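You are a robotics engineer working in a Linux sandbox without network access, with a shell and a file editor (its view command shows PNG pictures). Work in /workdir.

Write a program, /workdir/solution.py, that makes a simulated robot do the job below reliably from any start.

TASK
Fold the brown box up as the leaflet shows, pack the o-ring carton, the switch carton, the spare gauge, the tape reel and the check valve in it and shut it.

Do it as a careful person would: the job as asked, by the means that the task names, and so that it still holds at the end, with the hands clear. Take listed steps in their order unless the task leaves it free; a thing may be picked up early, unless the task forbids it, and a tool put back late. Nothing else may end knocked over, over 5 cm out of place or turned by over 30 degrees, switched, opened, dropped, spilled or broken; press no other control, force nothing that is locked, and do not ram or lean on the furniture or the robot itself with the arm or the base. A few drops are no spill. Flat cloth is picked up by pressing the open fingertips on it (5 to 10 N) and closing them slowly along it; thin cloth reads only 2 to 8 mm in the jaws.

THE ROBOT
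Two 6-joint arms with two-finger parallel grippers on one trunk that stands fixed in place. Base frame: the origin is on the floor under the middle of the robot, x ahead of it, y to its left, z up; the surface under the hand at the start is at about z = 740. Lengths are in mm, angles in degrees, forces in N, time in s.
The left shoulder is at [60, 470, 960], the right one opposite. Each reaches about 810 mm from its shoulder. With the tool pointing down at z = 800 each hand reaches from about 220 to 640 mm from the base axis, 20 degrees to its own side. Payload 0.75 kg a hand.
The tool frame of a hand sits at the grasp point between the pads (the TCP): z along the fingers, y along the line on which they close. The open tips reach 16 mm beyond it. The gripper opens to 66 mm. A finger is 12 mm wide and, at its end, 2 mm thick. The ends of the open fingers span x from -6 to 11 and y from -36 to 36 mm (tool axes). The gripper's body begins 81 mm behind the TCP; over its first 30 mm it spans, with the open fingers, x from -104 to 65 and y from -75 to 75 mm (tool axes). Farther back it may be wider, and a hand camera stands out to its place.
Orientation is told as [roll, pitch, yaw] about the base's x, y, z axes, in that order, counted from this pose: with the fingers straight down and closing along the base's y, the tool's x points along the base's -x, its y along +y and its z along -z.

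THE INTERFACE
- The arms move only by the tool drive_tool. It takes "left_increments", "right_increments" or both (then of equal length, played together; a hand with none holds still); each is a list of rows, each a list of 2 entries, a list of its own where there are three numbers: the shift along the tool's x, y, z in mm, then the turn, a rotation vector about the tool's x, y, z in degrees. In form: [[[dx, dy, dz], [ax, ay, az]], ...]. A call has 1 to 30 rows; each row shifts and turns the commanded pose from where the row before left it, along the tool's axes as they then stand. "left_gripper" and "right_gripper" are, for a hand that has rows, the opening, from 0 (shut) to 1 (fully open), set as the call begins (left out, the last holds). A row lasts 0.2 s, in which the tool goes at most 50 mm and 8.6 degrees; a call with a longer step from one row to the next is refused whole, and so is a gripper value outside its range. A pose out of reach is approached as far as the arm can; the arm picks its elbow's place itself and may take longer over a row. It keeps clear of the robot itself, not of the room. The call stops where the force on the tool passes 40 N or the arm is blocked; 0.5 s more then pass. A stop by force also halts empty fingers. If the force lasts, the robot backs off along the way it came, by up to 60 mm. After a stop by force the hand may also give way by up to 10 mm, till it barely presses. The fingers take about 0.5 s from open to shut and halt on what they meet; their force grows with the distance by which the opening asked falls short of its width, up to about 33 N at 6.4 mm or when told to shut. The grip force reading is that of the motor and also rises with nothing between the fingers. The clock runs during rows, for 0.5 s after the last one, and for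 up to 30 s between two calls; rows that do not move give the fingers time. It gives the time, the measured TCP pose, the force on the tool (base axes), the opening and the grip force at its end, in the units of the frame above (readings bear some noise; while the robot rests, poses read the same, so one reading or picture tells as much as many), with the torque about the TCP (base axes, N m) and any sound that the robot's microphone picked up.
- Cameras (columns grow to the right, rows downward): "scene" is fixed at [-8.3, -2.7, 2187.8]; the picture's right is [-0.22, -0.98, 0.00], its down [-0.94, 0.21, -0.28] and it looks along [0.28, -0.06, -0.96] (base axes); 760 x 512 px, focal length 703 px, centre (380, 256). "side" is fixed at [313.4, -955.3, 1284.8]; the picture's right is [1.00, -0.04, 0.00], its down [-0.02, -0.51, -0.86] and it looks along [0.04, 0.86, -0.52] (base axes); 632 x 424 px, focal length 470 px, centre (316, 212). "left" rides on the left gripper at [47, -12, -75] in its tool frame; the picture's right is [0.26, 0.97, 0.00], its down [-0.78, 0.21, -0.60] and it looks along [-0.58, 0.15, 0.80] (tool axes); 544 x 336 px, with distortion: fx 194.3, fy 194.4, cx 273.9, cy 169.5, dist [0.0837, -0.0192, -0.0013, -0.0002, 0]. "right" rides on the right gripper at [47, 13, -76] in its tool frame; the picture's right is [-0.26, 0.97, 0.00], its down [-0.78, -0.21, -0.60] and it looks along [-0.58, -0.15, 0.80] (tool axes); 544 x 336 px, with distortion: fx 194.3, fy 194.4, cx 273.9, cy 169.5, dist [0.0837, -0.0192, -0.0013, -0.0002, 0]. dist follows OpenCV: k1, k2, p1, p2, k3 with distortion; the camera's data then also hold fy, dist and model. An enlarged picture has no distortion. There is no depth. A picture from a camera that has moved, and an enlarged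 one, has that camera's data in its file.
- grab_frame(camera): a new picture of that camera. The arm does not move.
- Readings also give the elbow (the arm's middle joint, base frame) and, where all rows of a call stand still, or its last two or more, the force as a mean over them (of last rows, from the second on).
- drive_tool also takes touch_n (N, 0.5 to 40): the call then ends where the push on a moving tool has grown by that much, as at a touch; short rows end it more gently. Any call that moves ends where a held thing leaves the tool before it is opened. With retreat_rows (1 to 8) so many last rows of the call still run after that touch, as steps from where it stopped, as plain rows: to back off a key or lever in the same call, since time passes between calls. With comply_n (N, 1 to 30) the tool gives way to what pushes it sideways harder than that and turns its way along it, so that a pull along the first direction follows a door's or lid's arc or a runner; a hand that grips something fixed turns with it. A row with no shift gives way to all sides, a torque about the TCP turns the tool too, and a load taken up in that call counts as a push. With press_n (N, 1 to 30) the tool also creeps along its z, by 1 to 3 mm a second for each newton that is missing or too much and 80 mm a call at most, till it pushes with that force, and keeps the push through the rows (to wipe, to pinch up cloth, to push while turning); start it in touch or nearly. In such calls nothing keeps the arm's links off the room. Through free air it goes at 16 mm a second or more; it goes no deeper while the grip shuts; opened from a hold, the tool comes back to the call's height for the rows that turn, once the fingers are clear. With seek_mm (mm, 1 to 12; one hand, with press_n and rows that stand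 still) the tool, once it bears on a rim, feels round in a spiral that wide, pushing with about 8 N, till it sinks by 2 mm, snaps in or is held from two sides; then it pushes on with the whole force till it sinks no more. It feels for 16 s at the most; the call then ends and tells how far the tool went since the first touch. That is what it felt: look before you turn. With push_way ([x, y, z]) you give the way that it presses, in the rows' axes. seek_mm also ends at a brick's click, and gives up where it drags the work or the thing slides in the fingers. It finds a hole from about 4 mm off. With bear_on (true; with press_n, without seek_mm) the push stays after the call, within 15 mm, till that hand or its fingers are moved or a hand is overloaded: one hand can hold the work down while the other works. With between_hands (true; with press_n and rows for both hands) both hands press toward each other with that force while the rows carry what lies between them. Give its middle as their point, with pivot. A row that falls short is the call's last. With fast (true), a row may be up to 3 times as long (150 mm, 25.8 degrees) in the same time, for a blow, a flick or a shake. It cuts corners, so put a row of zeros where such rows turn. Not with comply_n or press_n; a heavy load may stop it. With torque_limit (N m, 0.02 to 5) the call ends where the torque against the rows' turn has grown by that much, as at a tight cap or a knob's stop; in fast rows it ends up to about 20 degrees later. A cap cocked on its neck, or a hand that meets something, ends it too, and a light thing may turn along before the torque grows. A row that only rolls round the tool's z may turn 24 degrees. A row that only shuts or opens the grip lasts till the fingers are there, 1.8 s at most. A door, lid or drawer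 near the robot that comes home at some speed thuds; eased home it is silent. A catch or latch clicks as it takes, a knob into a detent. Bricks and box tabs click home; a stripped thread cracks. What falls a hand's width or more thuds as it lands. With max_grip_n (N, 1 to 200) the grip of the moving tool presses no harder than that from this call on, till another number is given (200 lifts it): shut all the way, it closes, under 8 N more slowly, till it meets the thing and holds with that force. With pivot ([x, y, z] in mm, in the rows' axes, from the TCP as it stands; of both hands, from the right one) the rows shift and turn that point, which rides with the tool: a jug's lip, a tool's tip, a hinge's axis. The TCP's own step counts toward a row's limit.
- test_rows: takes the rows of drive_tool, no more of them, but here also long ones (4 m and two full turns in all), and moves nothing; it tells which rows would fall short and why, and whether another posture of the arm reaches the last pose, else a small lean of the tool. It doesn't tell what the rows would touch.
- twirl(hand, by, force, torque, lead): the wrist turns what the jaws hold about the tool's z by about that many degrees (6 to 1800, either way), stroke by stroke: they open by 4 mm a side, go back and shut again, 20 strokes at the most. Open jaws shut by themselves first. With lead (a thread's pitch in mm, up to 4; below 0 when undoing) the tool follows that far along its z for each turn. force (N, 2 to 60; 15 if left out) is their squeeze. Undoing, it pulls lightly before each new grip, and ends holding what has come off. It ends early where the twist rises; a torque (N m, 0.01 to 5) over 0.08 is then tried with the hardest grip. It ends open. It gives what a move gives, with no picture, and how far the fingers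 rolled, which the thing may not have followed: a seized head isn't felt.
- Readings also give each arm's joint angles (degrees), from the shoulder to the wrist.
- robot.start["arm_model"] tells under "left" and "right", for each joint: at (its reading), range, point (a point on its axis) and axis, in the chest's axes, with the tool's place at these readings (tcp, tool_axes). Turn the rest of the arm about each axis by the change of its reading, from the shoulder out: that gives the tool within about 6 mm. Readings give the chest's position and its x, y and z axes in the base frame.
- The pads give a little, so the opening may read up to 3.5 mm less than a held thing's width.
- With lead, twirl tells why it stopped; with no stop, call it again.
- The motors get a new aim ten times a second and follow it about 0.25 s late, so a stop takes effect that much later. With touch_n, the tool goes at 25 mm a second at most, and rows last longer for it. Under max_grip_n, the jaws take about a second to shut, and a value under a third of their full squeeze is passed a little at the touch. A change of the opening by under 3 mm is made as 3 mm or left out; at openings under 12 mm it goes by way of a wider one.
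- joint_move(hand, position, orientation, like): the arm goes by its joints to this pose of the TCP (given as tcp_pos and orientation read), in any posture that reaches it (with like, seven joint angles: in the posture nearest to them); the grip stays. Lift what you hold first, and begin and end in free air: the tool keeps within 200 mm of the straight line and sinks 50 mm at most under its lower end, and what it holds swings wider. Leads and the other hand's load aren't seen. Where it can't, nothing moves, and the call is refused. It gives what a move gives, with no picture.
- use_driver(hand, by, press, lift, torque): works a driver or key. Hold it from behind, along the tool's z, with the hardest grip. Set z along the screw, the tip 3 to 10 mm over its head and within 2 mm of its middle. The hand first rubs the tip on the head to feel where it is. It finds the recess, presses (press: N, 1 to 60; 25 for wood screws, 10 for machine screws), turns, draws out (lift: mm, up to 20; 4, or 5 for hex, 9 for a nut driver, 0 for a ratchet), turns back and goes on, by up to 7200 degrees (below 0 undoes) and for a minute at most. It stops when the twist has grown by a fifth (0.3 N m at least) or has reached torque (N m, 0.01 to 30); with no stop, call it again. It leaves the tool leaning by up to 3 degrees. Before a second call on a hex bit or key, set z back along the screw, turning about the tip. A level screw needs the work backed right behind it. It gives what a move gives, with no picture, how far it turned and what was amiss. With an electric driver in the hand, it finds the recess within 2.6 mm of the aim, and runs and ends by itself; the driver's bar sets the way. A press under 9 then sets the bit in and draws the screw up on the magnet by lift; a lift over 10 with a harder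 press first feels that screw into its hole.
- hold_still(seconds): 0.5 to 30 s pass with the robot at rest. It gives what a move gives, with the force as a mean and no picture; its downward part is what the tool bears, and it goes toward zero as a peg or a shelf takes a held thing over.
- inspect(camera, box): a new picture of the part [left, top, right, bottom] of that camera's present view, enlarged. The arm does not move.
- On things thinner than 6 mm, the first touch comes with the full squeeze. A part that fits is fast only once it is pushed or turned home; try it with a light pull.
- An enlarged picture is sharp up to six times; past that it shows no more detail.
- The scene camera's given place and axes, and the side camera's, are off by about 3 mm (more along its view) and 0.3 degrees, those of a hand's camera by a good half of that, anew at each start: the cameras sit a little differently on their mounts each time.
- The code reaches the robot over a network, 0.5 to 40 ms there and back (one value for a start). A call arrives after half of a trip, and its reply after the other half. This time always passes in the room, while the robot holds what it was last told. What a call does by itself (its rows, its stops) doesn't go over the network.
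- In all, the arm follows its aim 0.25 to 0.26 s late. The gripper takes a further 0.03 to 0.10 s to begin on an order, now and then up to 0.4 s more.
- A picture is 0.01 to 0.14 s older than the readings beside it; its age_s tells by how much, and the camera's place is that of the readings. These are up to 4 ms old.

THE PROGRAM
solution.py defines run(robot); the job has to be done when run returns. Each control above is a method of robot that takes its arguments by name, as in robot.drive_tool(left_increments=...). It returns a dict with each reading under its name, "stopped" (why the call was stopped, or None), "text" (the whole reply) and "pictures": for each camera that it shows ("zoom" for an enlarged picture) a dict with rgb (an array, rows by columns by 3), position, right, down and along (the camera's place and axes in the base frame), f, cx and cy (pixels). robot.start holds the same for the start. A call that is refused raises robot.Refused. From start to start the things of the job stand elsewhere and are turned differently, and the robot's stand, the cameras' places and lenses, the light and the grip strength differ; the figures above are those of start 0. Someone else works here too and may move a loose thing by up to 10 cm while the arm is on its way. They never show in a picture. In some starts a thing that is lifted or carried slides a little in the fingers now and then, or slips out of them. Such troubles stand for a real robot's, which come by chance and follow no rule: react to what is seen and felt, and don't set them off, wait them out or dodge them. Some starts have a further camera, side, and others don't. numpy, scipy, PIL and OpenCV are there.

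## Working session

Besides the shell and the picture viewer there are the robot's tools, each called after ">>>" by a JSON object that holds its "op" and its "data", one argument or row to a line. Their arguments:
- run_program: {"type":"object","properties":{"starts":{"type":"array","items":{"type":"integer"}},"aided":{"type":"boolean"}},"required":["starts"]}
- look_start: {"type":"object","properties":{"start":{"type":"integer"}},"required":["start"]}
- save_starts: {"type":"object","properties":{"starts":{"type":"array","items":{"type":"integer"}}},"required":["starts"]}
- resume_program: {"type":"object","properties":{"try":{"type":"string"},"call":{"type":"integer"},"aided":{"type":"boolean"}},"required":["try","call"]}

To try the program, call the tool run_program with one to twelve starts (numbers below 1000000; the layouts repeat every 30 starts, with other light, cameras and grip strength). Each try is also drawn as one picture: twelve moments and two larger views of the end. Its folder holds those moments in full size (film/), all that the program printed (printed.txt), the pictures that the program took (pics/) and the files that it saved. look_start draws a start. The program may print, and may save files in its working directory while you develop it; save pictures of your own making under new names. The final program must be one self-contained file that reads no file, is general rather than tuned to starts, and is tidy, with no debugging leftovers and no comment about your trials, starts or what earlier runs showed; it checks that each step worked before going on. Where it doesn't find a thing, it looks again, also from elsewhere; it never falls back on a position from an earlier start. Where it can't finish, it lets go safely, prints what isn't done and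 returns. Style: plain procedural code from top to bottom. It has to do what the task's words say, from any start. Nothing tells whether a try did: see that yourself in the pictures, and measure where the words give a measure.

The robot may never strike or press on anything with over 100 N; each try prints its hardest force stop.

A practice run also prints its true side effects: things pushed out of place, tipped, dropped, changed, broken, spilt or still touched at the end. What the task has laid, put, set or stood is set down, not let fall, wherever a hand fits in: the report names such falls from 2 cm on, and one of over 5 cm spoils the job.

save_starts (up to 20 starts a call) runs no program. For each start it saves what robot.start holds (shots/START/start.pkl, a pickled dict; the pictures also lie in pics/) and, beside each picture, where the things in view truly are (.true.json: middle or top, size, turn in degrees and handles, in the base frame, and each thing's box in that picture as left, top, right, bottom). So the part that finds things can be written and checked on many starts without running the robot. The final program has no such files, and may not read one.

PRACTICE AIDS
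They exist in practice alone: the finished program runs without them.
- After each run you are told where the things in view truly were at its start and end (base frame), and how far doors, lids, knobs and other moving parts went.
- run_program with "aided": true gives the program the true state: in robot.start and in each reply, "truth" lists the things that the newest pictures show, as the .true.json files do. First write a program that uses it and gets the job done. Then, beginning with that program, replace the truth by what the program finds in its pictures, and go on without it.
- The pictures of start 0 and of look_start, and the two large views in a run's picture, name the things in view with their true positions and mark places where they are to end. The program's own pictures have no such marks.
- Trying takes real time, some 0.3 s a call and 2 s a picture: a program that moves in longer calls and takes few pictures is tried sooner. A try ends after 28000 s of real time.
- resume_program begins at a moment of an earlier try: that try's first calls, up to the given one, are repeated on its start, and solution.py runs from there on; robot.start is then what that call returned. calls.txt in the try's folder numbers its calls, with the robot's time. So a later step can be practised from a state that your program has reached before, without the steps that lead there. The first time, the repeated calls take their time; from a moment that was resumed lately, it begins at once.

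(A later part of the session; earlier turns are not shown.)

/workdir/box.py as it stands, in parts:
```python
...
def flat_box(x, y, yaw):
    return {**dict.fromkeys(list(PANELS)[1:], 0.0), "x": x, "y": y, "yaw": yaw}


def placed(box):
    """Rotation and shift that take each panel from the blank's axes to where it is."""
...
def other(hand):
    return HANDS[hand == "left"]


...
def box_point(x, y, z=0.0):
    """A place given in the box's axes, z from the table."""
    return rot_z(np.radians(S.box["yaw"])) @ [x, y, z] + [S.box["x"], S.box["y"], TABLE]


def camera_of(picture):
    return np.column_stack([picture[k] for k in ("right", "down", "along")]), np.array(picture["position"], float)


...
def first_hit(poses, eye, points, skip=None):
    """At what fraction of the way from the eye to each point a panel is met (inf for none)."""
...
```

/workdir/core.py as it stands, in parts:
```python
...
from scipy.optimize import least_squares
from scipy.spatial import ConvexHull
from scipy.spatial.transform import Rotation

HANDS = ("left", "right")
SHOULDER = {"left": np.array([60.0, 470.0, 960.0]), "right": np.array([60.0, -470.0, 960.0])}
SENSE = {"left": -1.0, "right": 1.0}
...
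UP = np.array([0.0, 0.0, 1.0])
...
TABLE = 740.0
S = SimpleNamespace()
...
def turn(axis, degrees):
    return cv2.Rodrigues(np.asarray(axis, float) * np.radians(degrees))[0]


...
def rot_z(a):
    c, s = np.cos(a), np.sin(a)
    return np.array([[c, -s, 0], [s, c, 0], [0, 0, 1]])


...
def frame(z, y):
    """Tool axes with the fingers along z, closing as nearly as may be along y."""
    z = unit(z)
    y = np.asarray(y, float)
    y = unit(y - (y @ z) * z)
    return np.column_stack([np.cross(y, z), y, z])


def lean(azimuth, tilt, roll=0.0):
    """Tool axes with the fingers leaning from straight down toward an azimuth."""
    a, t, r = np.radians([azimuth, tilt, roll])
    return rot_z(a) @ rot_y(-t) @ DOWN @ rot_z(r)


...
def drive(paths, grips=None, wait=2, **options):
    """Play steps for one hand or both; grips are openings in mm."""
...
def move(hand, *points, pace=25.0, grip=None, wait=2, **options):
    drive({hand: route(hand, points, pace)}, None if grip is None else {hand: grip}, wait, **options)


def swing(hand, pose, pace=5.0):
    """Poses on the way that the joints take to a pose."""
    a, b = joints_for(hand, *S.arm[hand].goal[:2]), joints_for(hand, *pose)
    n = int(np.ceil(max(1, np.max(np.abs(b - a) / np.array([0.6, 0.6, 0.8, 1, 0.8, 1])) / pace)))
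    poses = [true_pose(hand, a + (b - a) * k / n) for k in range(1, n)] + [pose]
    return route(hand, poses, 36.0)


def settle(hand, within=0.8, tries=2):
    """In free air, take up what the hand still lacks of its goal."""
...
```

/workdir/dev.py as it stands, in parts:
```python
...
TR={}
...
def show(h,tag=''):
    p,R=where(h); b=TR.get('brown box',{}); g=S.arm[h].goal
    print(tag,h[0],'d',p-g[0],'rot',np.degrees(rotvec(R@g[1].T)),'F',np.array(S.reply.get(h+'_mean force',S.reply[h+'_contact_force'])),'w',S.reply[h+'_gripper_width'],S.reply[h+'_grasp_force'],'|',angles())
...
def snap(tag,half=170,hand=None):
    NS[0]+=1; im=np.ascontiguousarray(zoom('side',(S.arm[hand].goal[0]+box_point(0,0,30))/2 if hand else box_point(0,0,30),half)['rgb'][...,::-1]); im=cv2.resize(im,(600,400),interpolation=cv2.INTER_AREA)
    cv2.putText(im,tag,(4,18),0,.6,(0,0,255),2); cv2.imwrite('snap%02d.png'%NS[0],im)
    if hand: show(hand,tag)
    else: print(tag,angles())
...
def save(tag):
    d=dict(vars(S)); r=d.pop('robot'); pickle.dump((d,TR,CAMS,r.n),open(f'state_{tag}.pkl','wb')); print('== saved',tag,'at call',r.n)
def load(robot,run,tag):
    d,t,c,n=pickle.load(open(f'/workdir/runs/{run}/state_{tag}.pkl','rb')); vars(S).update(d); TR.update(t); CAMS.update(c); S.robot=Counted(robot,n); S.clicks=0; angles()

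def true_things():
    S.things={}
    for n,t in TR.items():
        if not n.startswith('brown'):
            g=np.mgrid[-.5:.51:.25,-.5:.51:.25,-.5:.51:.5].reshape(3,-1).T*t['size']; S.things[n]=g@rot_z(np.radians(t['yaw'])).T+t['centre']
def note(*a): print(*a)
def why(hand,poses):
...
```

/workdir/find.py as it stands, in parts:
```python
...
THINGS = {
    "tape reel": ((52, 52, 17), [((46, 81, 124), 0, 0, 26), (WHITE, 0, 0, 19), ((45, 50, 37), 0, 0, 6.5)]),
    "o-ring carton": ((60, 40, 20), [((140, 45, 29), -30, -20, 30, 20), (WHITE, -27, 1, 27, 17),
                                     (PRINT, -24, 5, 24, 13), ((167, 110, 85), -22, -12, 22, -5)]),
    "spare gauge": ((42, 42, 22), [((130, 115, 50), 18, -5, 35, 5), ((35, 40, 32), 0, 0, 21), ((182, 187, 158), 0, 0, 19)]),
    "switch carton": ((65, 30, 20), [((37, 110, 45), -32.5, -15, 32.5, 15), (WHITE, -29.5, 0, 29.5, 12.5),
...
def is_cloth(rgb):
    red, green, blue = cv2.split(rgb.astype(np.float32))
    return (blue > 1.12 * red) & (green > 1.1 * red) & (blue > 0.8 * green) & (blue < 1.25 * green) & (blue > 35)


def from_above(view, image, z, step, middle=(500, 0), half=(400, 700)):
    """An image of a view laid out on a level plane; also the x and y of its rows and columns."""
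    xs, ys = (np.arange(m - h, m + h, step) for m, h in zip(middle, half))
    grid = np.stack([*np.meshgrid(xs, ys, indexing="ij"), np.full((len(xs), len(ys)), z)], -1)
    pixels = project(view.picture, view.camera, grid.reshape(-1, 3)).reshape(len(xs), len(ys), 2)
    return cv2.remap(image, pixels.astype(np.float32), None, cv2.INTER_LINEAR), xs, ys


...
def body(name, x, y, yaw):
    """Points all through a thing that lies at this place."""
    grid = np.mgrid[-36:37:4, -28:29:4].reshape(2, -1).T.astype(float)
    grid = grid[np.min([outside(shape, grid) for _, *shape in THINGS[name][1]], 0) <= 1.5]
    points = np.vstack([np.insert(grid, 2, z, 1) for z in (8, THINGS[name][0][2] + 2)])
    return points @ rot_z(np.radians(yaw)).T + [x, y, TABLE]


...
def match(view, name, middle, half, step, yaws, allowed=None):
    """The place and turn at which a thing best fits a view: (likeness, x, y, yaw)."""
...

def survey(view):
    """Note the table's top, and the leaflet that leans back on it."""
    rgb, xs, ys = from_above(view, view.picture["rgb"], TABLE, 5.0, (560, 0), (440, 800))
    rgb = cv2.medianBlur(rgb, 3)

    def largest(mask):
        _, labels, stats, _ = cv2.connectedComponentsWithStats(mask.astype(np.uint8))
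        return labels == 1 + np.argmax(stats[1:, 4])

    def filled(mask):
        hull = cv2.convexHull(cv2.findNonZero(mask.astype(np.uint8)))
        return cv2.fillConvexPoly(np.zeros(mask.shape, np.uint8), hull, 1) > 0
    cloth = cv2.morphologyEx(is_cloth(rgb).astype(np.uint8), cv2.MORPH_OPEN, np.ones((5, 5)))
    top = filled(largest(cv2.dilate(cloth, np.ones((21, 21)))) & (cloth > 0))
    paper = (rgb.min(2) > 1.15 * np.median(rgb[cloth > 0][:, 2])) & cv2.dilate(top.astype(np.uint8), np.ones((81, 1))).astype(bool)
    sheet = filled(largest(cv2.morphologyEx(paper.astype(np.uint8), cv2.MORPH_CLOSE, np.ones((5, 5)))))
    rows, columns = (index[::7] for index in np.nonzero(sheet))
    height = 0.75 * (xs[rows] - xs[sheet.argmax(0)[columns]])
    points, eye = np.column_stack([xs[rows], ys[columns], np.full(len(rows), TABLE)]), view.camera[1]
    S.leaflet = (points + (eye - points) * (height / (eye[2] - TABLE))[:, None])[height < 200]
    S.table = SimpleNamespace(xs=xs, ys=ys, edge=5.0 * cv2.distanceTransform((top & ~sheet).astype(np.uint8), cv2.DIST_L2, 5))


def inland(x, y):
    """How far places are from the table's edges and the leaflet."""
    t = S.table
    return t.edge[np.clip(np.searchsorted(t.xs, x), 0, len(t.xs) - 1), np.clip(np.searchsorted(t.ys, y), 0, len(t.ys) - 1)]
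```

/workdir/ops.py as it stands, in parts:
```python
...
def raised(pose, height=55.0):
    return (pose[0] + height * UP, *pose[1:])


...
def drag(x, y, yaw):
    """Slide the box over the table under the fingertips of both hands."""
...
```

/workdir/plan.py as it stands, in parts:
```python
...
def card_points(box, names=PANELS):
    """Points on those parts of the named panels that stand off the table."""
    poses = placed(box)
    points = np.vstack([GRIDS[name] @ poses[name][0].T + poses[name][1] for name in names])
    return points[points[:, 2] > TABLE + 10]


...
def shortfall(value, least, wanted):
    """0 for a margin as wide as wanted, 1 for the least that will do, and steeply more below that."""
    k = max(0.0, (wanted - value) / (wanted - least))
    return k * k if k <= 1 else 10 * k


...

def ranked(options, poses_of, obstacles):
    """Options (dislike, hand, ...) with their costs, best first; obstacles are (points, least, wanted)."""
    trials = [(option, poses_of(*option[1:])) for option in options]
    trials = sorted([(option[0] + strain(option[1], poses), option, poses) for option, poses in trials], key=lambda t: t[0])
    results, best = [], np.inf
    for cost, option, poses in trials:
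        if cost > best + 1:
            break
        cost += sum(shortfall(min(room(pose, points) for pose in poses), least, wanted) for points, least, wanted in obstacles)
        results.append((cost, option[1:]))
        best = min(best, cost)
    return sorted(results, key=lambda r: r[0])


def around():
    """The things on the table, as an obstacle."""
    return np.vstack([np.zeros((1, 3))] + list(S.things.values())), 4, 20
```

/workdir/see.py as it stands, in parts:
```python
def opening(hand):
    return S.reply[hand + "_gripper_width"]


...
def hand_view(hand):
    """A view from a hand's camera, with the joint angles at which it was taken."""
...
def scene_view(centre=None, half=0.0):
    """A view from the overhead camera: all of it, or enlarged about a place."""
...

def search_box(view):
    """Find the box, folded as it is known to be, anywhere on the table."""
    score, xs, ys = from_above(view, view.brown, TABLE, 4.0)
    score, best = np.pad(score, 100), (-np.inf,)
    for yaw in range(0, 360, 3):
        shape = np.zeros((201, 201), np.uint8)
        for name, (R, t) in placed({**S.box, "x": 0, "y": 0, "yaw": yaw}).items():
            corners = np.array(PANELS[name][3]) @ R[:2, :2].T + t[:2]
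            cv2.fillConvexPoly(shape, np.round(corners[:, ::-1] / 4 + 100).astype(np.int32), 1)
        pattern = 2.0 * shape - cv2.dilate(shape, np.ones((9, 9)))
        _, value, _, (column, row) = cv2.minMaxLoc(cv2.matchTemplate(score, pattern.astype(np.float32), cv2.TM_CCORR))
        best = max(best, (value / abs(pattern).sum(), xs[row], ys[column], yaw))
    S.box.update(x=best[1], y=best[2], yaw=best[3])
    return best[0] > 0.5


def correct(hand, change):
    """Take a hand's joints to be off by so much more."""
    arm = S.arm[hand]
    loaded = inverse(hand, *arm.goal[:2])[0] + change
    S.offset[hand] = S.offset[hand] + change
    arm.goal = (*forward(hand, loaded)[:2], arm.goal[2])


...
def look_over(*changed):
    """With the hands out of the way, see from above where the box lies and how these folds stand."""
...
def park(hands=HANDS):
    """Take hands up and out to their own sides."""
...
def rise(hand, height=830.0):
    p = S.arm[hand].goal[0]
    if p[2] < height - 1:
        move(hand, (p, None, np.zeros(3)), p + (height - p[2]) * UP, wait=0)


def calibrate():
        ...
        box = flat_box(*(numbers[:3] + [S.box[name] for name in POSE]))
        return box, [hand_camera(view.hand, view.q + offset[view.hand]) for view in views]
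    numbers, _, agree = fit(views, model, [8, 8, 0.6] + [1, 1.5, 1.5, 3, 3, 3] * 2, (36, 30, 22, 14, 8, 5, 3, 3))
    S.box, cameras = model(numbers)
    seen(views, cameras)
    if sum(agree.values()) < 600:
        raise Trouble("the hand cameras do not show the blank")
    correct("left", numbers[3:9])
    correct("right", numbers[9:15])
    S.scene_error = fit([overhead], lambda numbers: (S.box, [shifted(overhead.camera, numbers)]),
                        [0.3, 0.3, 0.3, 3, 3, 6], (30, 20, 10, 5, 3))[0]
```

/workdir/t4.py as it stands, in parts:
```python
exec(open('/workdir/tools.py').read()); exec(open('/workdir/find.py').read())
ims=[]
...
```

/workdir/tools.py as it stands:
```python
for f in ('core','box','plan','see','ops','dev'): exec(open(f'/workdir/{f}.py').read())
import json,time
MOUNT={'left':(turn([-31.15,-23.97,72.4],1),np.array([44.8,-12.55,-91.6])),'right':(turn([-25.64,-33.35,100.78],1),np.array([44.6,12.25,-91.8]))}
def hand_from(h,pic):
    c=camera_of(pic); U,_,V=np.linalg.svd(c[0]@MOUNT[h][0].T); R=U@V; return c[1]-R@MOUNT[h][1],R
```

View /workdir/v/a.png

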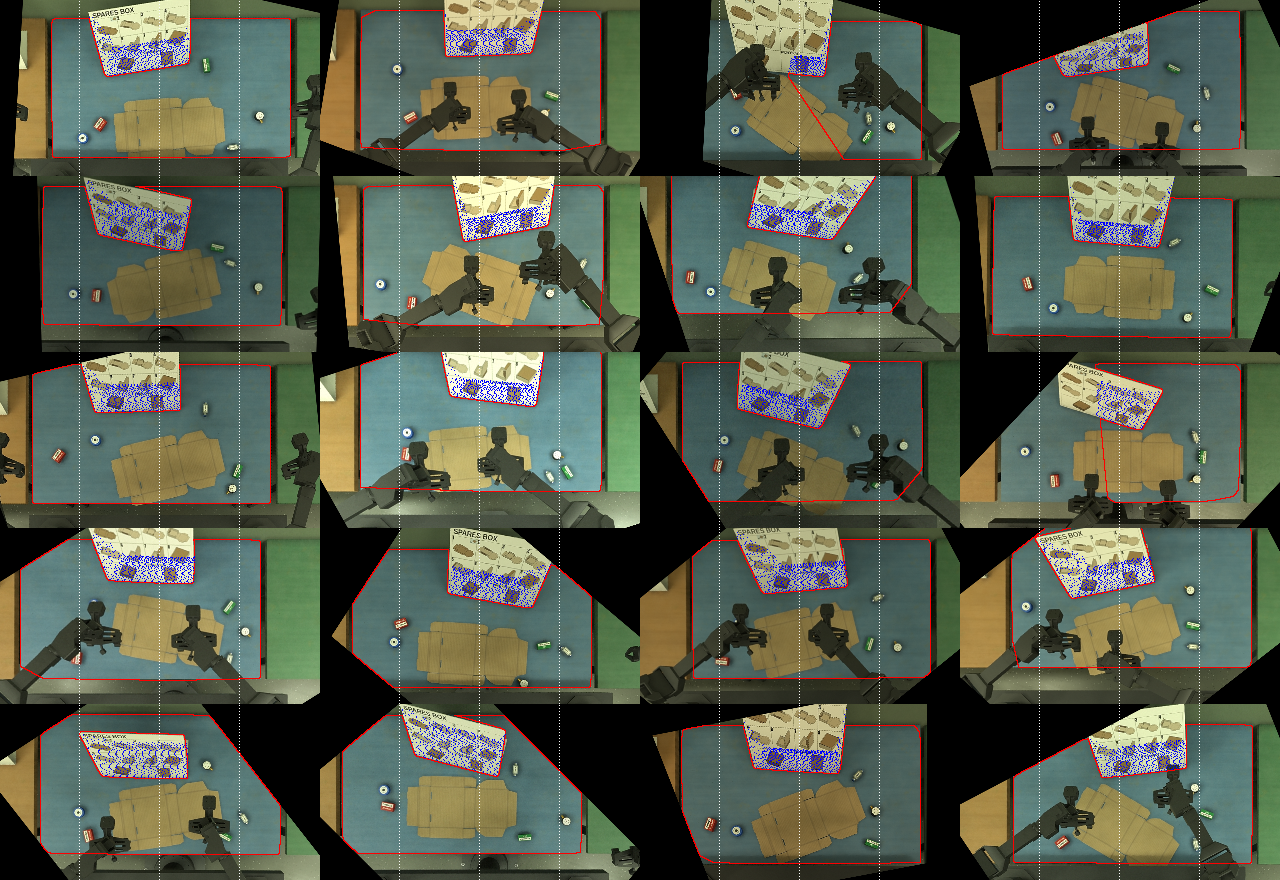

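```bash
cd /workdir; python3 - <<'EOF'
s=open('find.py').read()
a=s.index('def survey'); b=s.index('def inland')
s=s[:a]+'''def patches(mask, share):
    """The convex hull of those patches of a mask that have at least this share of the largest one's area."""
    _, labels, stats, _ = cv2.connectedComponentsWithStats(mask)
    kept = np.isin(labels, 1 + np.flatnonzero(stats[1:, 4] >= share * stats[1:, 4].max())).astype(np.uint8)
    return cv2.fillConvexPoly(np.zeros_like(kept), cv2.convexHull(cv2.findNonZero(kept)), 1)


def survey(view):
    """Note the table's top, and the leaflet that leans back on it."""
    rgb, xs, ys = from_above(view, view.picture["rgb"], TABLE, 5.0, (560, 0), (440, 800))
    rgb, square = cv2.medianBlur(rgb, 3), np.ones((5, 5))
    cloth = cv2.morphologyEx(is_cloth(rgb).astype(np.uint8), cv2.MORPH_OPEN, square)
    top = patches(cloth, 0.1)
    paper = cv2.dilate(top, np.ones((81, 1))) & (rgb.min(2) > 1.15 * np.median(rgb[cloth > 0][:, 2]))
    sheet = patches(cv2.morphologyEx(paper, cv2.MORPH_CLOSE, square), 1.0)
    rows, columns = (index[::7] for index in np.nonzero(sheet))
    height = 0.75 * (xs[rows] - xs[sheet.argmax(0)[columns]])
    points, eye = np.column_stack([xs[rows], ys[columns], np.full(len(rows), TABLE)]), view.camera[1]
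    S.leaflet = (points + (eye - points) * (height / (eye[2] - TABLE))[:, None])[height < 200]
    S.table = SimpleNamespace(xs=xs, ys=ys, edge=5.0 * cv2.distanceTransform(top & ~sheet, cv2.DIST_L2, 5))


'''+s[b:]
s+='''

def refine(view, name, found, half):
    """A closer fit of a thing near where it was found."""
    rough = match(view, name, found[1:3], (half, half), 1.5, range(0, 360, 10))
    return match(view, name, rough[1:3], (3, 3), 0.75, rough[3] + np.arange(-8, 9, 2))


def search(view, name):
    """The likeliest place of a thing on the table, apart from where the others are."""
    def allowed(xs, ys):
        x, y = np.meshgrid(xs, ys, indexing="ij")
        return np.all([np.hypot(x - a, y - b) > 22 for n, (a, b, _) in S.things.items() if n != name] + [inland(x, y) > 0], 0)
    return match(view, name, (500, 0), (400, 700), 2.5, range(0, 360, 15), allowed)


def find_things():
    """See from above where the things are now; for one that does not show, look with the hands' cameras too."""
    park()
    view, known, S.things = scene_view(), S.things, {}
    for name, place in known.items():
        found = match(view, name, place[:2], (6, 6), 1.5, place[2] + np.arange(-10, 11, 5))
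        if found[0] > 0.62:
            S.things[name] = place
    for name in [name for name in THINGS if name not in S.things]:
        found = search(view, name)
        found = refine(scene_view(np.array([*found[1:3], TABLE + 20]), 110), name, found, 20)
        if found[0] > 0.6:
            S.things[name] = found[1:]
    for hand, x, y in [(hand, x, -SENSE[hand] * y) for hand in HANDS for x, y in ((330, 470), (480, 400), (400, 120))]:
        if len(S.things) < len(THINGS):
            drive({hand: swing(hand, (np.array([x, y, 930.0]), lean(SENSE[hand] * 20, 20, 180)))}, {hand: 66}, wait=4)
            view = hand_view(hand)
            for name in [name for name in THINGS if name not in S.things]:
                found = refine(view, name, search(view, name), 10)
                if found[0] > 0.68:
                    S.things[name] = found[1:]
            park()
    seen_things()


def seen_things():
    pass
'''
open('find.py','w').write(s)
s=open('plan.py').read()
s=s[:s.index('def around')]+'''def around(skip=None):
    """The leaflet and the loose things, as an obstacle."""
    return np.vstack([S.leaflet] + [body(name, *place) for name, place in S.things.items() if name != skip]), 2, 15
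'''
open('plan.py','w').write(s)
s=open('see.py').read()
a=s.index('def from_above'); b=s.index('def search_box')
s=s[:a]+s[b:]
s=s.replace('''    correct("right", numbers[9:15])
''','''    correct("right", numbers[9:15])
''').rstrip()+'''
    survey(scene_view())
    S.things = {}
'''
open('see.py','w').write(s)
s=open('dev.py').read()
a=s.index('def true_things'); b=s.index('def note')
s=s[:a]+'''def true_place(n):
    t=TR[n]; c=np.array(t['centre'][:2],float); yaw=t['yaw']
    if n=='spare gauge': c=c+7.5*rot_z(np.radians(yaw))[:2,1]; yaw-=90
    return (*c,yaw)
def true_things(): S.things={n:true_place(n) for n in THINGS if n in TR}
def seen_things():
    if TR: print('things',' '.join('%s %s%s'%(n[:2],np.array(S.things[n]).round().astype(int),(np.array(S.things[n][:2])-true_place(n)[:2]).round().astype(int) if n in TR else '') if n in S.things else n[:2]+' MISSING' for n in THINGS))
'''+s[b:]
open('dev.py','w').write(s)
s=open('tools.py').read().replace("('core','box','plan','see','ops','dev')","('core','box','plan','see','find','ops','pack','dev')")
open('tools.py','w').write(s)
EOF
cat > pack.py <<'EOF'


def grip_pose(name, place, floor, flip, tilt, side, twist, gap):
    """Fingers astride a thing, so far apart from it; leaning along it by tilt and across it by side."""
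    _, width, height = THINGS[name][0]
    across = rot_z(np.radians(place[2] + twist + flip))[:, 1]
    R = turn(np.cross(across, UP), side) @ turn(across, tilt) @ frame(-UP, across)
    width = min(66, width + gap + (0 if name in ("tape reel", "spare gauge") else 0.4 * abs(twist)))
    low = 4 + abs(R[2]) @ [5.5, width / 2, 0]
    return np.array([*place[:2], TABLE + floor + height / 2]) + R[:, 2] * (height / 2 - low) / -R[2, 2], R, width


def grips(name, exact):
    """Ways to grip a thing, each with how much it is disliked; exact ones tell how it lies in the fingers."""
    x, y, yaw = S.things[name]
    twists = {"tape reel": range(0, 180, 15), "spare gauge": (-30, -15, 0, 15, 30)}.get(name, (0,) if exact else (-25, 0, 25))
    price = {"tape reel": 0, "spare gauge": 1 / 60}.get(name, 1 / 18)
    return [((tilt / 35) ** 2 + (side / 9) ** 2 + (price * twist) ** 2, hand, flip, tilt, side, twist)
            for hand in HANDS if np.linalg.norm(SHOULDER[hand][:2] - (x, y)) < 760
            for flip in (0, 180) for tilt in (-40, -30, -20, -10, 0, 10, 20, 30, 40) for side in (-8, 0, 8) for twist in twists]


def floor_at(place):
    """How thick the card is under a place."""
    return 3.0 * np.isfinite(first_hit(placed(S.box), np.array([*place[:2], 1500.0]), np.array([[*place[:2], TABLE]]))[0])


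def plan_carry(name, targets, exact):
    """The best way to take a thing to one of some places (dislike, x, y, yaw): cost, hand, grip, place."""
    obstacles, start = [around(name), (card_points(S.box), 1, 8)], S.things[name]

    def taking(hand, *way):
        pose = grip_pose(name, start, floor, *way, 26)
        return [raised(pose, 70), raised(pose, 35), pose]
    floor, best = floor_at(start), (np.inf, None, None, None)
    for cost, (hand, flip, tilt, side, twist) in ranked(grips(name, exact), taking, obstacles, 4)[:12]:
        def putting(hand, x, y, yaw):
            pose = grip_pose(name, (x, y, yaw - twist), 3, flip, tilt, 0, twist, 8)
            return [raised(pose, 70), raised(pose, 35), pose]
        more, (_, x, y, yaw) = ranked([(dislike, hand, *place) for dislike, *place in targets], putting, obstacles)[0]
        best = min(best, (cost + more, hand, (flip, tilt, side, twist), (x, y, yaw - twist)), key=lambda b: b[0])
    return best


def carry(name, plan, height):
    """Take a thing up and set it down elsewhere; False if it was not where it had been seen, or got away."""
    _, hand, (flip, tilt, side, twist), target = plan
    width, floor = THINGS[name][0][1], floor_at(S.things[name])
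    note("carry", name, round(plan[0], 2), hand, plan[2], np.array(target))
    p, R, gap = grip_pose(name, S.things[name], floor, flip, tilt, side, twist, 26)
    go({hand: (p - 30 * R[:, 2] + 40 * UP, R, 66)})
    found = refine(hand_view(hand), name, (0, *S.things[name]), 25)
    shift, spin = np.subtract(found[1:3], S.things[name][:2]), (found[3] - S.things[name][2] + 90) % 180 - 90
    note("  seen", round(found[0], 2), shift, spin)
    if found[0] < 0.6 or np.linalg.norm(shift) > 15 or abs(spin) > 20:
        del S.things[name]
        return False
    place = (*found[1:3], S.things.pop(name)[2] + spin)
    p, R, gap = grip_pose(name, place, floor, flip, tilt, side, twist, 26)
    move(hand, (p + 30 * UP, R), pace=12, grip=gap)
    settle(hand)
    move(hand, p, pace=6)
    settle(hand, 1.5, 1)
    move(hand, grip=0, wait=7, max_grip_n=16)
    show(hand, "gripped")

    def holding():
        return width - 6 < opening(hand) < gap - 3
    if holding():
        q, Q, _ = grip_pose(name, target, floor_at(target), flip, tilt, 0, twist, 0)
        move(hand, p + 10 * UP, p + height * UP, pace=10, wait=0)
        way = swing(hand, (q + height * UP, Q), 3)
        drive({hand: [(np.array([*point[:2], p[2] + height]), axes, push) for point, axes, push in way]}, wait=3)
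        show(hand, "over")
    if not holding():
        move(hand, grip=gap, wait=3, max_grip_n=200)
        rise(hand)
        return False
    settle(hand)
    move(hand, q + 15 * UP, pace=10, wait=0)
    move(hand, q, (q, None, -2 * UP), pace=4)
    show(hand, "down")
    move(hand, (q, None, REST), grip=min(66, width + 8), wait=4)
    move(hand, q + 25 * UP, pace=8, wait=0)
    rise(hand)
    S.things[name] = target
    return True


def footprint(boxes):
    """The faces of the hull round the blank as it lies in these ways."""
    corners = [np.array(PANELS[name][3]) @ R[:2, :2].T + t[:2] for box in boxes for name, (R, t) in placed(box).items()]
    return ConvexHull(np.vstack(corners)).equations


def free_places(name, zone):
    """Places where a thing can wait outside a zone, lying along the line to the nearer shoulder."""
    grid = np.mgrid[280:641:30, -580:581:20].reshape(2, -1).T.astype(float)
    apart = np.min([np.linalg.norm(grid - place[:2], axis=1) for n, place in S.things.items() if n != name] + [np.full(len(grid), 200.0)], 0)
    margins, places = np.column_stack([(grid @ zone[:, :2].T + zone[:, 2]).max(1), apart, inland(*grid.T)]), []
    for (x, y), (clear, apart, edge) in zip(grid, margins):
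        away = [x, y] - SHOULDER[HANDS[int(y < 0)]][:2]
        dislike = (shortfall(clear, 70, 110) + shortfall(apart, 75, 110) + shortfall(edge, 35, 70)
                   + ((np.linalg.norm(away) - 400) / 200) ** 2 + np.hypot(*np.subtract((x, y), S.things[name][:2])) / 500)
        places += [(dislike, x, y, np.degrees(np.arctan2(away[1], away[0])) + flip) for flip in (0, 180)]
    return sorted(places)[:12]


def box_places(name):
    """Places in the box for a thing, in the row that is nearer to the hand on its side."""
    group, across = ROWS[name]
    row = 43 if (group == "left") == (np.cos(np.radians(S.box["yaw"])) > 0) else -33
    others, places = around(name)[0], []
    for x, y, flip in [(x, y, flip) for y in (43, -33) for x in across + np.arange(-96, 97, 6) for flip in (1, -1)]:
        place = (*box_point(x, y - 7 * flip * (name == "spare gauge"))[:2], S.box["yaw"] + 90 * flip)
        if abs(x) + THINGS[name][0][1] / 2 < 76:
            gap = cKDTree(others).query(body(name, *place))[0].min()
            places.append((abs(x - across) / 12 + 3 * (y != row) + shortfall(gap, 4, 9), *place))
    return sorted(places)[:8]


ROWS = {"tape reel": ("left", -36), "o-ring carton": ("left", 38), "spare gauge": ("right", -46),
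        "switch carton": ("right", 6), "check valve": ("right", 52)}
EOF
python3 - <<'EOF'
s=open('/workdir/plan.py').read()
s=s.replace("def ranked(options, poses_of, obstacles):","def ranked(options, poses_of, obstacles, within=1):").replace("if cost > best + 1:","if cost > best + within:")
open('/workdir/plan.py','w').write(s)
s=open('/workdir/core.py').read()
s=s.replace("from scipy.spatial import ConvexHull\n","from scipy.spatial import ConvexHull, cKDTree\n")
open('/workdir/core.py','w').write(s)
EOF
cat > t5.py <<'EOF'
exec(open('/workdir/tools.py').read())
import glob
BP=json.load(open('boxpose.json'))
def layout(s):
    st=pickle.load(open(f'shots/{s}/start.pkl','rb')); pic=st['pictures']['scene']; view=SimpleNamespace(picture=pic,camera=camera_of(pic))
    TR.clear()
    for f in glob.glob(f'shots/{s}/pics/*.true.json'):
        tr=json.load(open(f)); TR.update({t['name']:t for t in (tr if isinstance(tr,list) else tr['things'])})
    survey(view); true_things(); S.box=flat_box(*(BP[str(s)] if isinstance(BP,dict) else BP[s])[:3])
if __name__=='__main__':
  for s in range(20):
    layout(s); m=1 if np.cos(np.radians(S.box['yaw']))<0 else -1; Y=180 if m>0 else 0
    zone=footprint([S.box,flat_box(400,m*100,Y),flat_box(385,m*15,Y)]); print(s,np.array([S.box[k] for k in POSE]),len(S.things))
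    t0=time.time()
    for n in S.things:
        c=(np.array(S.things[n][:2])@zone[:,:2].T+zone[:,2]).max()
        if c<75:
            p=plan_carry(n,free_places(n,zone),False); print('   move',n[:6],np.array(S.things[n]),'%.1f'%p[0],p[1],p[2],np.array(p[3])); S.things[n]=p[3]
    S.box=flat_box(380,m*10,Y); S.box.update({k:90 for k in PANELS if k not in('base','back','lid')},flap=60)
    for n in S.things:
        p=plan_carry(n,box_places(n),True)
        if p[0]>5:
            q=plan_carry(n,free_places(n,zone),False); print('   stage',n[:6],np.array(S.things[n]),'%.1f -> %.1f'%(p[0],q[0]),q[1],q[2],np.array(q[3])); S.things[n]=q[3]; p=plan_carry(n,box_places(n),True)
        print('   pack',n[:6],'%.1f'%p[0],p[1],p[2],((np.array([*p[3][:2],0])-box_point(0,0))@rot_z(np.radians(Y)))[:2]) if p[0]>2.5 else 0; S.things[n]=p[3]
    print('   t',round(time.time()-t0))
EOF
timeout 560 python3 t5.py
```

```text
0 [ 333.3   23.  -175.9] 5
   move o-ring [360. 293. -36.] 0.3 left (0, 0, 0, 0) [430.  400.  -10.7]
   move check  [ 244. -366.  -82.] 1.7 right (180, -10, 8, 0) [ 490. -440.  184.]
   t 2
1 [ 456.    87.8 -177. ] 5
   move o-ring [403. 338. -61.] 0.2 left (0, 0, 0, 0) [430.  400.  -10.7]
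   move spare  [ 422.1 -319.3  -49. ] 0.3 right (0, 0, 0, 0) [ 430.  -440.     4.6]
   move switch [ 512. -358. -110.] 0.3 right (0, 0, 0, 0) [ 550.  -400.     8.1]
   move check  [ 335. -287.  -39.] 0.6 right (0, 0, 0, 0) [ 460.  -540.    -9.9]
   t 2
2 [423.1  66.  145.1] 5
   move tape r [ 339.  315. -119.] 0.3 left (0, 0, 0, 0) [430.  400.  -10.7]
   move o-ring [528. 314.  22.] 0.4 left (0, 0, 0, 0) [550.  400.   -8.1]
   move switch [ 309. -334.  -34.] 0.4 right (0, 0, 0, 0) [ 460.  -440.     4.3]
   move check  [ 398. -341.    8.] 0.4 right (0, 0, 0, 0) [ 430.  -540.   -10.7]
   t 3
3 [438.1  29.1 163.8] 5
   move tape r [466. 343. 149.] 0.2 left (0, 0, 0, 45) [460.  400.  -54.9]
   move o-ring [ 306.  309. -158.] 0.5 left (0, 0, 0, 0) [430.  500.    4.6]
   move spare  [ 357.5 -386.2   -6. ] 0.2 right (0, 0, 0, 0) [ 400. -440.    5.]
   t 2
4 [455.6 -91.4  12.6] 5
   move o-ring [393. 314. 174.] 0.4 left (180, 0, 0, 0) [460.  520.  187.1]
   move switch [ 631. -283. -103.] 1.1 right (180, -20, 0, 0) [ 550.  -460.   181.2]
   move check  [ 556. -348.   71.] 0.7 right (0, 0, 0, 0) [ 370.  -400.    12.7]
   t 2
5 [423.2 -63.1 -19.2] 5
   move o-ring [353. 339. 172.] 0.5 left (180, 0, 0, 0) [520.  420.  173.8]
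   move spare  [ 397.4 -338.   -42. ] 0.2 right (0, 0, 0, 0) [ 430.  -400.    10.7]
   t 2
6 [478.1 175.  162.4] 5
   move tape r [406. 445. 146.] 0.3 left (0, 0, 0, 0) [400.  480.    1.7]
   move spare  [ 611.5 -232.3   -5. ] 0.7 right (180, 10, 0, 0) [ 490. -440.  184.]
   move switch [ 387. -246.    1.] 0.9 right (0, 0, 0, 0) [ 580.  -380.     9.8]
   move check  [ 468. -281.  -45.] 0.9 right (0, 0, 0, 0) [ 580.  -500.    -3.3]
   t 3
7 [440.5 -67.7  -2.8] 5
   move tape r [330. 330.  68.] 0.5 left (0, 0, 0, 0) [400.  560.   14.8]
   move spare  [ 289.6 -331.8  -44. ] 0.6 right (0, 0, 0, 0) [ 340. -400.   14.]
   stage check  [ 662. -264.  117.] 31.1 -> 3.9 right (0, 20, -8, 25) [ 490.  -420.   -18.4]
   t 2
8 [ 410.2   28.3 -166.9] 5
   move tape r [558. 318.  -5.] 0.3 left (0, 0, 0, 0) [520.  400.   -8.7]
   move spare  [ 315.8 -361.7 -230. ] 0.4 right (0, 0, 0, 0) [ 460.  -480.    -1.4]
   move switch [ 404. -388.  -22.] 0.5 right (0, 0, 0, 0) [ 370.  -440.     5.5]
   stage check  [ 713. -228.  176.] 24.2 -> 2.7 right (0, 40, 0, 0) [ 460.  -440.     4.3]
   t 3
9 [ 454.7   92.6 -174.5] 5
   move tape r [580. 349. 136.] 0.3 left (0, 0, 0, 0) [490.  460.   -1.3]
   move o-ring [475. 353. 171.] 0.3 left (180, 0, 0, 0) [400.  400.  168.4]
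   move spare  [ 470.7 -385.7 -103. ] 0.2 right (0, 0, 0, 0) [ 490. -440.    4.]
   move check  [ 364. -351.   31.] 0.4 right (0, 0, 0, 0) [ 430.  -540.   -10.7]
   t 3
10 [408.5  97.2 157.7] 5
   move switch [ 339. -378.  143.] 0.4 right (0, 0, 0, 0) [ 430.  -440.     4.6]
   move check  [ 592. -276.   27.] 0.6 right (0, -10, 0, 0) [ 550.  -400.     8.1]
   t 2
11 [451.2  28.7 179.7] 5
   move o-ring [356. 317.   5.] 0.3 left (0, 0, 0, 0) [400.  400.  -11.6]
   move spare  [ 368.1 -380.9 -246. ] 0.3 right (0, 0, 0, 0) [ 370.  -440.     5.5]
   move check  [ 576. -376. -162.] 0.4 right (180, 0, 0, 0) [ 490.  -520.   173.4]
   t 2
12 [495.   30.6 169.9] 5
   move switch [ 598. -351.  -37.] 0.6 right (180, 0, 0, 0) [ 580.  -400.   187.7]
   move check  [ 344. -350.  -15.] 0.4 right (0, 0, 0, 0) [ 370.  -440.     5.5]
   t 2
13 [368.9 111.8 176.4] 5
   move spare  [ 219.1 -215.7   49. ] 1.1 right (180, -10, 0, -30) [ 490. -440.  214.]
   move switch [ 407. -316.  -80.] 0.8 right (0, 0, 0, 0) [ 580.  -380.     9.8]
   t 2
14 [ 425.2   56.  -166.6] 5
   move tape r [522. 297. -85.] 0.3 left (0, 0, 0, 0) [460.  400.   -9.9]
   move switch [ 413. -352.  163.] 0.3 right (0, 0, 0, 0) [ 490. -440.    4.]
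   t 2
15 [ 436.3   49.9 -163.7] 5
   move o-ring [418. 339. -26.] 0.2 left (0, 0, 0, 0) [490.  420.   -6.6]
   move switch [ 499. -368. -102.] 0.2 right (0, 0, 0, 0) [ 490. -440.    4.]
   move check  [ 396. -369.  -95.] 0.3 right (0, 0, 0, 0) [ 370.  -440.     5.5]
   stage spare  [ 673.1 -355.7   49. ] 15.2 -> 1.0 right (180, 20, 0, -15) [ 490.  -560.   183.2]
   t 3
16 [ 431.5   35.1 -171.6] 5
   move o-ring [339. 341.  13.] 0.4 left (0, 0, 0, 0) [430.  500.    4.6]
   move switch [ 340. -332.   62.] 0.5 right (0, 0, 0, 0) [ 430.  -540.   -10.7]
   stage spare  [ 689.5 -240.  -127. ] 12.7 -> 1.9 right (0, 30, 0, -15) [ 520.  -480.    13.8]
   t 2
17 [479.8 164.1 178.5] 5
   move switch [ 330. -224.   94.] 0.7 right (0, 0, 0, 0) [ 520.  -440.     3.7]
   stage check  [ 666. -177.   -5.] 22.9 -> 2.0 right (180, 40, 0, 0) [ 460.  -440.   184.3]
   t 2
18 [ 385.2   20.9 -159.7] 5
   move tape r [360. 308. 153.] 0.4 left (0, 0, 0, 30) [490.  400.  -39.2]
   move spare  [ 451.9 -377.3   35. ] 0.1 right (0, 0, 0, 0) [ 460.  -440.     4.3]
   move switch [ 293. -360. -111.] 0.5 right (180, 0, 0, 0) [ 370.  -500.   174.5]
   move check  [ 633. -291.  135.] 1.2 right (180, -20, 0, 0) [ 580.  -400.   187.7]
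   t 3
19 [397.4  44.9 149.7] 5
   move tape r [439. 315.  -9.] 0.2 left (0, 0, 0, 0) [460.  400.   -9.9]
   move o-ring [300. 287. 127.] 0.6 left (180, 0, 0, 0) [370.  460.  178.2]
   move check  [ 291. -377. -168.] 0.5 right (180, 0, 0, 0) [ 430.  -540.   169.3]
   t 2
```

```bash
cd /workdir
cat > solution.py <<'EOF'
for f in ('core','box','plan','see','find','ops','pack','dev'): exec(open(f'/workdir/{f}.py').read())
def run(robot):
    load(robot,'051_start11','wings')
    park(); survey(scene_view()); S.things={}; find_things()
    drag(380,10,180); look_over(); save('station')
    for n in THINGS:
        for _ in range(3):
            if carry(n,plan_carry(n,box_places(n),True),72): break
            find_things()
        print(n,'true',np.array(true_place(n)),'meant',np.array(S.things[n]),TR[n]['centre'][2])
        snap(n,170)
    look_over(); find_things(); save('packed')
EOF
```

```text
(no output)
```

>>> {"op": "resume_program", "data": {
  "try": "051_start11",
  "call": 457,
  "aided": true
}}

```text
start 11: the program crashed; ended at 1224 s after 84 calls; force stops 0; side effects: sp sensor is still touched; picture: runs/053_start11/film.png
truly, at the start (base frame, mm): brown box middle [451.0, 29.0, 741.0], turned 180.0 degrees; o-ring carton middle [356.0, 317.0, 750.0], turned 5.0 degrees; brown box inside top [451.0, 27.0, 743.0], turned 180.0 degrees; switch carton middle [476.0, -413.0, 750.0], turned 175.0 degrees; spare gauge middle [365.0, -374.0, 751.0], turned -156.0 degrees; tape reel middle [500.0, 465.0, 748.0], turned 98.0 degrees; check valve middle [576.0, -376.0, 750.0], turned -162.0 degrees; brown box right front ear middle [324.0, 142.0, 741.0], turned to -0.0 degrees (shut 90.0, open 0.0); brown box right side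 middle [323.0, 29.0, 741.0], turned to 0.0 degrees (shut 90.0, open 0.0); brown box front wall middle [452.0, 142.0, 741.0], turned to -0.0 degrees (shut 90.0, open 0.0); brown box right back ear middle [323.0, -83.0, 741.0], turned to 0.0 degrees (shut 90.0, open 0.0); brown box right lid wing middle [333.0, -195.0, 741.0], turned to 0.0 degrees (shut 90.0, open 0.0); brown box wall top middle [452.0, 172.0, 741.0], turned to -0.0 degrees (shut 90.0, open 0.0); brown box inner wall middle [452.0, 201.0, 741.0], turned to -0.0 degrees (shut 90.0, open 0.0); brown box back wall middle [451.0, -85.0, 741.0], turned to -0.0 degrees (shut 90.0, open 0.0); brown box lid middle [450.0, -193.0, 741.0], turned to 0.0 degrees (shut 90.0, open 0.0)
truly, at the end (base frame, mm): brown box middle [389.0, 20.0, 741.0], turned -179.0 degrees; o-ring carton middle [349.0, 52.0, 753.0], turned 90.0 degrees; brown box inside top [389.0, 18.0, 743.0], turned -179.0 degrees; switch carton middle [391.0, -29.0, 825.0], turned 89.0 degrees; spare gauge middle [435.0, -25.0, 754.0], turned -177.0 degrees; tape reel middle [422.0, 57.0, 751.0], turned -171.0 degrees; check valve middle [576.0, -376.0, 750.0], turned -162.0 degrees; brown box wall top middle [387.0, 103.0, 794.0], turned to 91.4 degrees (shut 90.0, open 0.0); brown box inner wall middle [387.0, 100.0, 768.0], turned to 87.8 degrees (shut 90.0, open 0.0); brown box left back ear middle [465.0, -68.0, 768.0], turned to 76.3 degrees (shut 90.0, open 0.0); brown box right back ear middle [318.0, -71.0, 768.0], turned to 79.0 degrees (shut 90.0, open 0.0); brown box front wall middle [387.0, 107.0, 768.0], turned to 89.5 degrees (shut 90.0, open 0.0); brown box back wall middle [392.0, -93.0, 742.0], turned to 0.0 degrees (shut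 90.0, open 0.0); brown box right side middle [287.0, 17.0, 768.0], turned to 89.4 degrees (shut 90.0, open 0.0); brown box left side middle [491.0, 23.0, 768.0], turned to 89.3 degrees (shut 90.0, open 0.0); brown box lid middle [395.0, -201.0, 742.0], turned to -0.0 degrees (shut 90.0, open 0.0)
truly, parts that move: brown box right front ear turns from 90 (shut) to 0 (open) degrees: -0 at the start, -0 to -0 on the way, -0 at the end; brown box right side turns from 90 (shut) to 0 (open) degrees: 0 at the start, 0 to 89.4 on the way, 89.4 at the end; brown box front wall turns from 90 (shut) to 0 (open) degrees: -0 at the start, -0 to 89.5 on the way, 89.5 at the end; brown box right back ear turns from 90 (shut) to 0 (open) degrees: 0 at the start, 0 to 79.1 on the way, 79 at the end; brown box right lid wing turns from 90 (shut) to 0 (open) degrees: 0 at the start, 0 to 172 on the way, 92.2 at the end; brown box wall top turns from 90 (shut) to 0 (open) degrees: -0 at the start, -0 to 91.5 on the way, 91.4 at the end; brown box inner wall turns from 90 (shut) to 0 (open) degrees: -0 at the start, -0 to 87.8 on the way, 87.8 at the end; brown box back wall turns from 90 (shut) to 0 (open) degrees: -0 at the start, -0.5 to -0 on the way, 0 at the end
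.2 -0.   0.4] F [ 0.7 -0.2  3.1] w 50.5 14.0 |  box [ 389.   20.  742. -178.]
over l d [2.6 0.9 2.2] rot [ 0.1 -0.2  0.5] F [-3.5  4.2  0.4] w 50.5 14.5 | 
down l d [-1.6  1.6 -1.1] rot [ 0.1  0.1 -0. ] F [0.3 0.2 0.8] w 50.5 14.2 | 
tape reel true [ 422.   57. -171.] meant [421.   57.1  91.9] 751.0
tape reel 
carry o-ring carton 0.0 left (0, 0, 0, 0) [347.   54.7  91.9]
  seen 0.9 [-0.5  0.2] 0
gripped l d [-1.   1.4 -0.2] rot [-0.2 -0.   0.4] F [-0.4  0.2  2.4] w 38.9 15.5 | 
over l d [ 1.6 -1.3 -0.7] rot [-0.4 -0.   0.3] F [-2.2  3.7  0.2] w 38.9 15.7 | 
down l d [-0.7  0.  -0.5] rot [-0.3 -0.3 -0.6] F [-0.6  0.3  2.4] w 38.9 15.8 |  box [ 389.   20.  741. -178.]
o-ring carton true [349.  53.  90.] meant [347.   54.7  91.9] 753.0
o-ring carton  box [ 389.   20.  742. -178.]
carry spare gauge 0.26 right (180, 10, 0, 0) [433.7 -25.5  91.9]
  seen 0.9 [ 2.5 -1.2] 6
gripped r d [-1.6  1.  -1.8] rot [-0.   0.5  0.2] F [-0.8 -0.5  2. ] w 41.0 13.7 | 
over r d [-1.2 -0.   0.8] rot [-0.1 -0.  -0.1] F [-4.3 -5.  -0.2] w 41.0 13.8 | 
down r d [ 0.6 -0.9 -1.8] rot [0.  0.1 0.2] F [0.6 0.9 2.2] w 41.0 13.9 |  box [ 389.   20.  741. -178.]
spare gauge true [ 435.4  -32.5 -267. ] meant [433.7 -25.5  91.9] 754.0
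spare gauge BE-=76 box [ 389.   20.  741. -179.]
carry switch carton 0.46 right (180, 0, 0, 0) [381.5 -20.2  91.9]
  seen 0.91 [ 2.5 -0.5] 0
gripped r d [-0.5 -1.  -1.2] rot [-0.1  0.   0.4] F [-0.9  0.   1.3] w 29.2 15.7 | 
over r d [ 7.4 -6.7  0.4] rot [ 0.  -0.4 -0.6] F [-2.9 -7.5  0.2] w 29.2 16.0 | 
  !! right hand out of reach, approached as far as the arm can: row 1 (row 1: the arm would meet the other arm; short by 15.0 mm and 2.0 degrees)
Traceback (most recent call last):
  File "solution.py", line 8, in run
    if carry(n,plan_carry(n,box_places(n),True),72): break
       ~~~~~^^^^^^^^^^^^^^^^^^^^^^^^^^^^^^^^^^^^^^^
  File "<string>", line 79, in carry
  File "<string>", line 232, in settle
  File "<string>", line 197, in drive
  File "<string>", line 132, in take_over
  File "<string>", line 64, in f
Refused: it found no way there; nothing moved
```

```bash
cd /workdir; python3 - <<'EOF'
s=open('pack.py').read()
s=s.replace('''    go({hand: (p - 30 * R[:, 2] + 40 * UP, R, 66)})
''','''    park([other(hand)])
    go({hand: (p - 30 * R[:, 2] + 40 * UP, R, 66)})
''')
open('pack.py','w').write(s)
EOF
```

```text
(no output)
```

>>> {"op": "resume_program", "data": {
  "try": "051_start11",
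  "call": 457,
  "aided": true
}}

```text
start 11: the program ran to its end; ended at 1439 s after 157 calls; force stops 0; side effects: none; picture: runs/054_start11/film.png
truly, at the start (base frame, mm): brown box middle [451.0, 29.0, 741.0], turned 180.0 degrees; o-ring carton middle [356.0, 317.0, 750.0], turned 5.0 degrees; brown box inside top [451.0, 27.0, 743.0], turned 180.0 degrees; switch carton middle [476.0, -413.0, 750.0], turned 175.0 degrees; spare gauge middle [365.0, -374.0, 751.0], turned -156.0 degrees; tape reel middle [500.0, 465.0, 748.0], turned 98.0 degrees; check valve middle [576.0, -376.0, 750.0], turned -162.0 degrees; brown box right front ear middle [324.0, 142.0, 741.0], turned to -0.0 degrees (shut 90.0, open 0.0); brown box right side middle [323.0, 29.0, 741.0], turned to 0.0 degrees (shut 90.0, open 0.0); brown box front wall middle [452.0, 142.0, 741.0], turned to -0.0 degrees (shut 90.0, open 0.0); brown box right back ear middle [323.0, -83.0, 741.0], turned to 0.0 degrees (shut 90.0, open 0.0); brown box right lid wing middle [333.0, -195.0, 741.0], turned to 0.0 degrees (shut 90.0, open 0.0); brown box wall top middle [452.0, 172.0, 741.0], turned to -0.0 degrees (shut 90.0, open 0.0); brown box inner wall middle [452.0, 201.0, 741.0], turned to -0.0 degrees (shut 90.0, open 0.0); brown box back wall middle [451.0, -85.0, 741.0], turned to -0.0 degrees (shut 90.0, open 0.0); brown box lid middle [450.0, -193.0, 741.0], turned to 0.0 degrees (shut 90.0, open 0.0)
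truly, at the end (base frame, mm): brown box middle [389.0, 21.0, 741.0], turned -179.0 degrees; o-ring carton middle [350.0, 53.0, 753.0], turned 91.0 degrees; brown box inside top [389.0, 20.0, 743.0], turned -179.0 degrees; switch carton middle [382.0, -27.0, 753.0], turned 92.0 degrees; spare gauge middle [434.0, -22.0, 754.0], turned -177.0 degrees; tape reel middle [423.0, 58.0, 751.0], turned -170.0 degrees; check valve middle [336.0, -25.0, 753.0], turned 91.0 degrees; brown box lid flap middle [396.0, -292.0, 761.0], turned to 60.5 degrees (shut 90.0, open 0.0)
truly, parts that move: brown box right front ear turns from 90 (shut) to 0 (open) degrees: -0 at the start, -0 to -0 on the way, -0 at the end; brown box right side turns from 90 (shut) to 0 (open) degrees: 0 at the start, 0 to 89.4 on the way, 89.4 at the end; brown box front wall turns from 90 (shut) to 0 (open) degrees: -0 at the start, -0 to 89.5 on the way, 89.5 at the end; brown box right back ear turns from 90 (shut) to 0 (open) degrees: 0 at the start, 0 to 79 on the way, 79 at the end; brown box right lid wing turns from 90 (shut) to 0 (open) degrees: 0 at the start, 0 to 92.3 on the way, 92.2 at the end; brown box wall top turns from 90 (shut) to 0 (open) degrees: -0 at the start, -0 to 91.4 on the way, 91.4 at the end; brown box inner wall turns from 90 (shut) to 0 (open) degrees: -0 at the start, -0 to 87.8 on the way, 87.8 at the end; brown box back wall turns from 90 (shut) to 0 (open) degrees: -0 at the start, -0.5 to -0 on the way, 0 at the end
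0.7] BE+=87(79) BE-=85(80)
look02 s 135 [] err [-2.9  1.9  0.7] BE+=87(79) BE-=85(80)
== saved station at call 475
carry tape reel 0.0 left (0, 0, 0, 0) [421.1  58.   91.7]
  seen 0.95 [0.2 0.2] 0
gripped l d [-2.4 -1.5 -1. ] rot [-0.2  0.1  0.4] F [-0.3  0.2  2.2] w 50.5 14.2 |  box [ 389.   22.  741. -179.]
over l d [-1.2 -0.8  2. ] rot [-0.4  0.1  0. ] F [-2.9  3.5  0.6] w 50.5 14.3 | 
down l d [-1.2  1.3 -1.8] rot [0.2 0.2 0.3] F [-1.   1.5  4.6] w 50.5 14.0 | 
tape reel true [ 422.   58. -170.] meant [421.1  58.   91.7] 751.0
tape reel 
carry o-ring carton 0.0 left (0, 0, 0, 0) [347.2  55.7  91.7]
  seen 0.91 [-0.5  0.2] 0
gripped l d [ 2.9 -2.9  1.1] rot [-0.  -0.5  0.4] F [-0.2  0.4 -0.2] w 38.9 15.7 | 
over l d [-0.6 -1.7  1.9] rot [-0.3 -0.4  0.3] F [-2.5  3.6  0.2] w 38.9 15.5 | 
down l d [-0.   1.5  0.6] rot [ 0.2  0.2 -0.2] F [-1.5  1.9  6.3] w 38.9 15.4 | 
o-ring carton true [350.  53.  91.] meant [347.2  55.7  91.7] 753.0
o-ring carton 
carry spare gauge 0.27 right (180, 10, 0, 0) [433.6 -24.7  91.7]
  seen 0.89 [ 2.5 -1.2] 6
gripped r d [ 1.  -0.9 -1. ] rot [-0.   0.2  0.2] F [-1.9  0.   1.3] w 41.0 13.9 | 
over r d [-0.6 -0.8  0.2] rot [-0.3 -0.2  0.2] F [-4.2 -4.6 -0.3] w 41.0 14.6 | 
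down r d [-0.9 -1.3 -1.4] rot [-0.2 -0.1  0.2] F [-0.7 -0.9  3.2] w 41.0 14.4 | 
spare gauge true [ 434.4  -29.5 -267. ] meant [433.6 -24.7  91.7] 754.0
spare gauge BE-=74 box [ 389.   21.  741. -179.]
carry switch carton 0.46 right (180, 0, 0, 0) [381.4 -19.3  91.7]
  seen 0.9 [ 2.5 -0.5] -2
gripped r d [-1.8 -0.1 -1.6] rot [ 0.1  0.6 -0.6] F [ 0.1 -0.2  1.5] w 29.4 15.6 | 
over r d [-1.6 -0.  -1.5] rot [-0.2  0.5  0.1] F [-3.3 -5.3 -0.5] w 29.4 15.9 | 
down r d [-1.4 -2.3 -1.9] rot [-0.1  0.2 -0.2] F [-0.9 -0.7  1.9] w 29.4 15.9 | 
switch carton true [382. -27.  92.] meant [381.4 -19.3  91.7] 753.0
switch carton 
carry check valve 0.58 right (180, 0, 0, 0) [335.5 -20.7  91.7]
  seen 0.88 [ 2.5 -0.5] 0
gripped r d [-0.6 -0.6 -0.8] rot [ 0.1 -0.1  0.1] F [0.4 0.1 2.9] w 23.2 14.5 | 
over r d [ 0.2  0.3 -1.4] rot [0.5 0.2 0.2] F [ 3.   4.5 -1.8] w 23.2 15.1 | 
down r d [-0.8 -0.2 -1.8] rot [ 0.1  0.2 -0.3] F [-1.  -0.4  1.7] w 23.2 15.1 | 
check valve true [336. -25.  91.] meant [335.5 -20.7  91.7] 753.0
check valve 
look03 s 145 [] err [-2.5  2.9  0.7] BE+=87(79) BE-=85(74)
look04 s 133 [] err [-2.5  3.   0.7] BE+=87(79) BE-=85(74)
things ta [421  58  92][-2  0] o- [348  56  92][-2  3] sp MISSING sw [379 -23  92][-3  4] ch MISSING
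== saved packed at call 614
```

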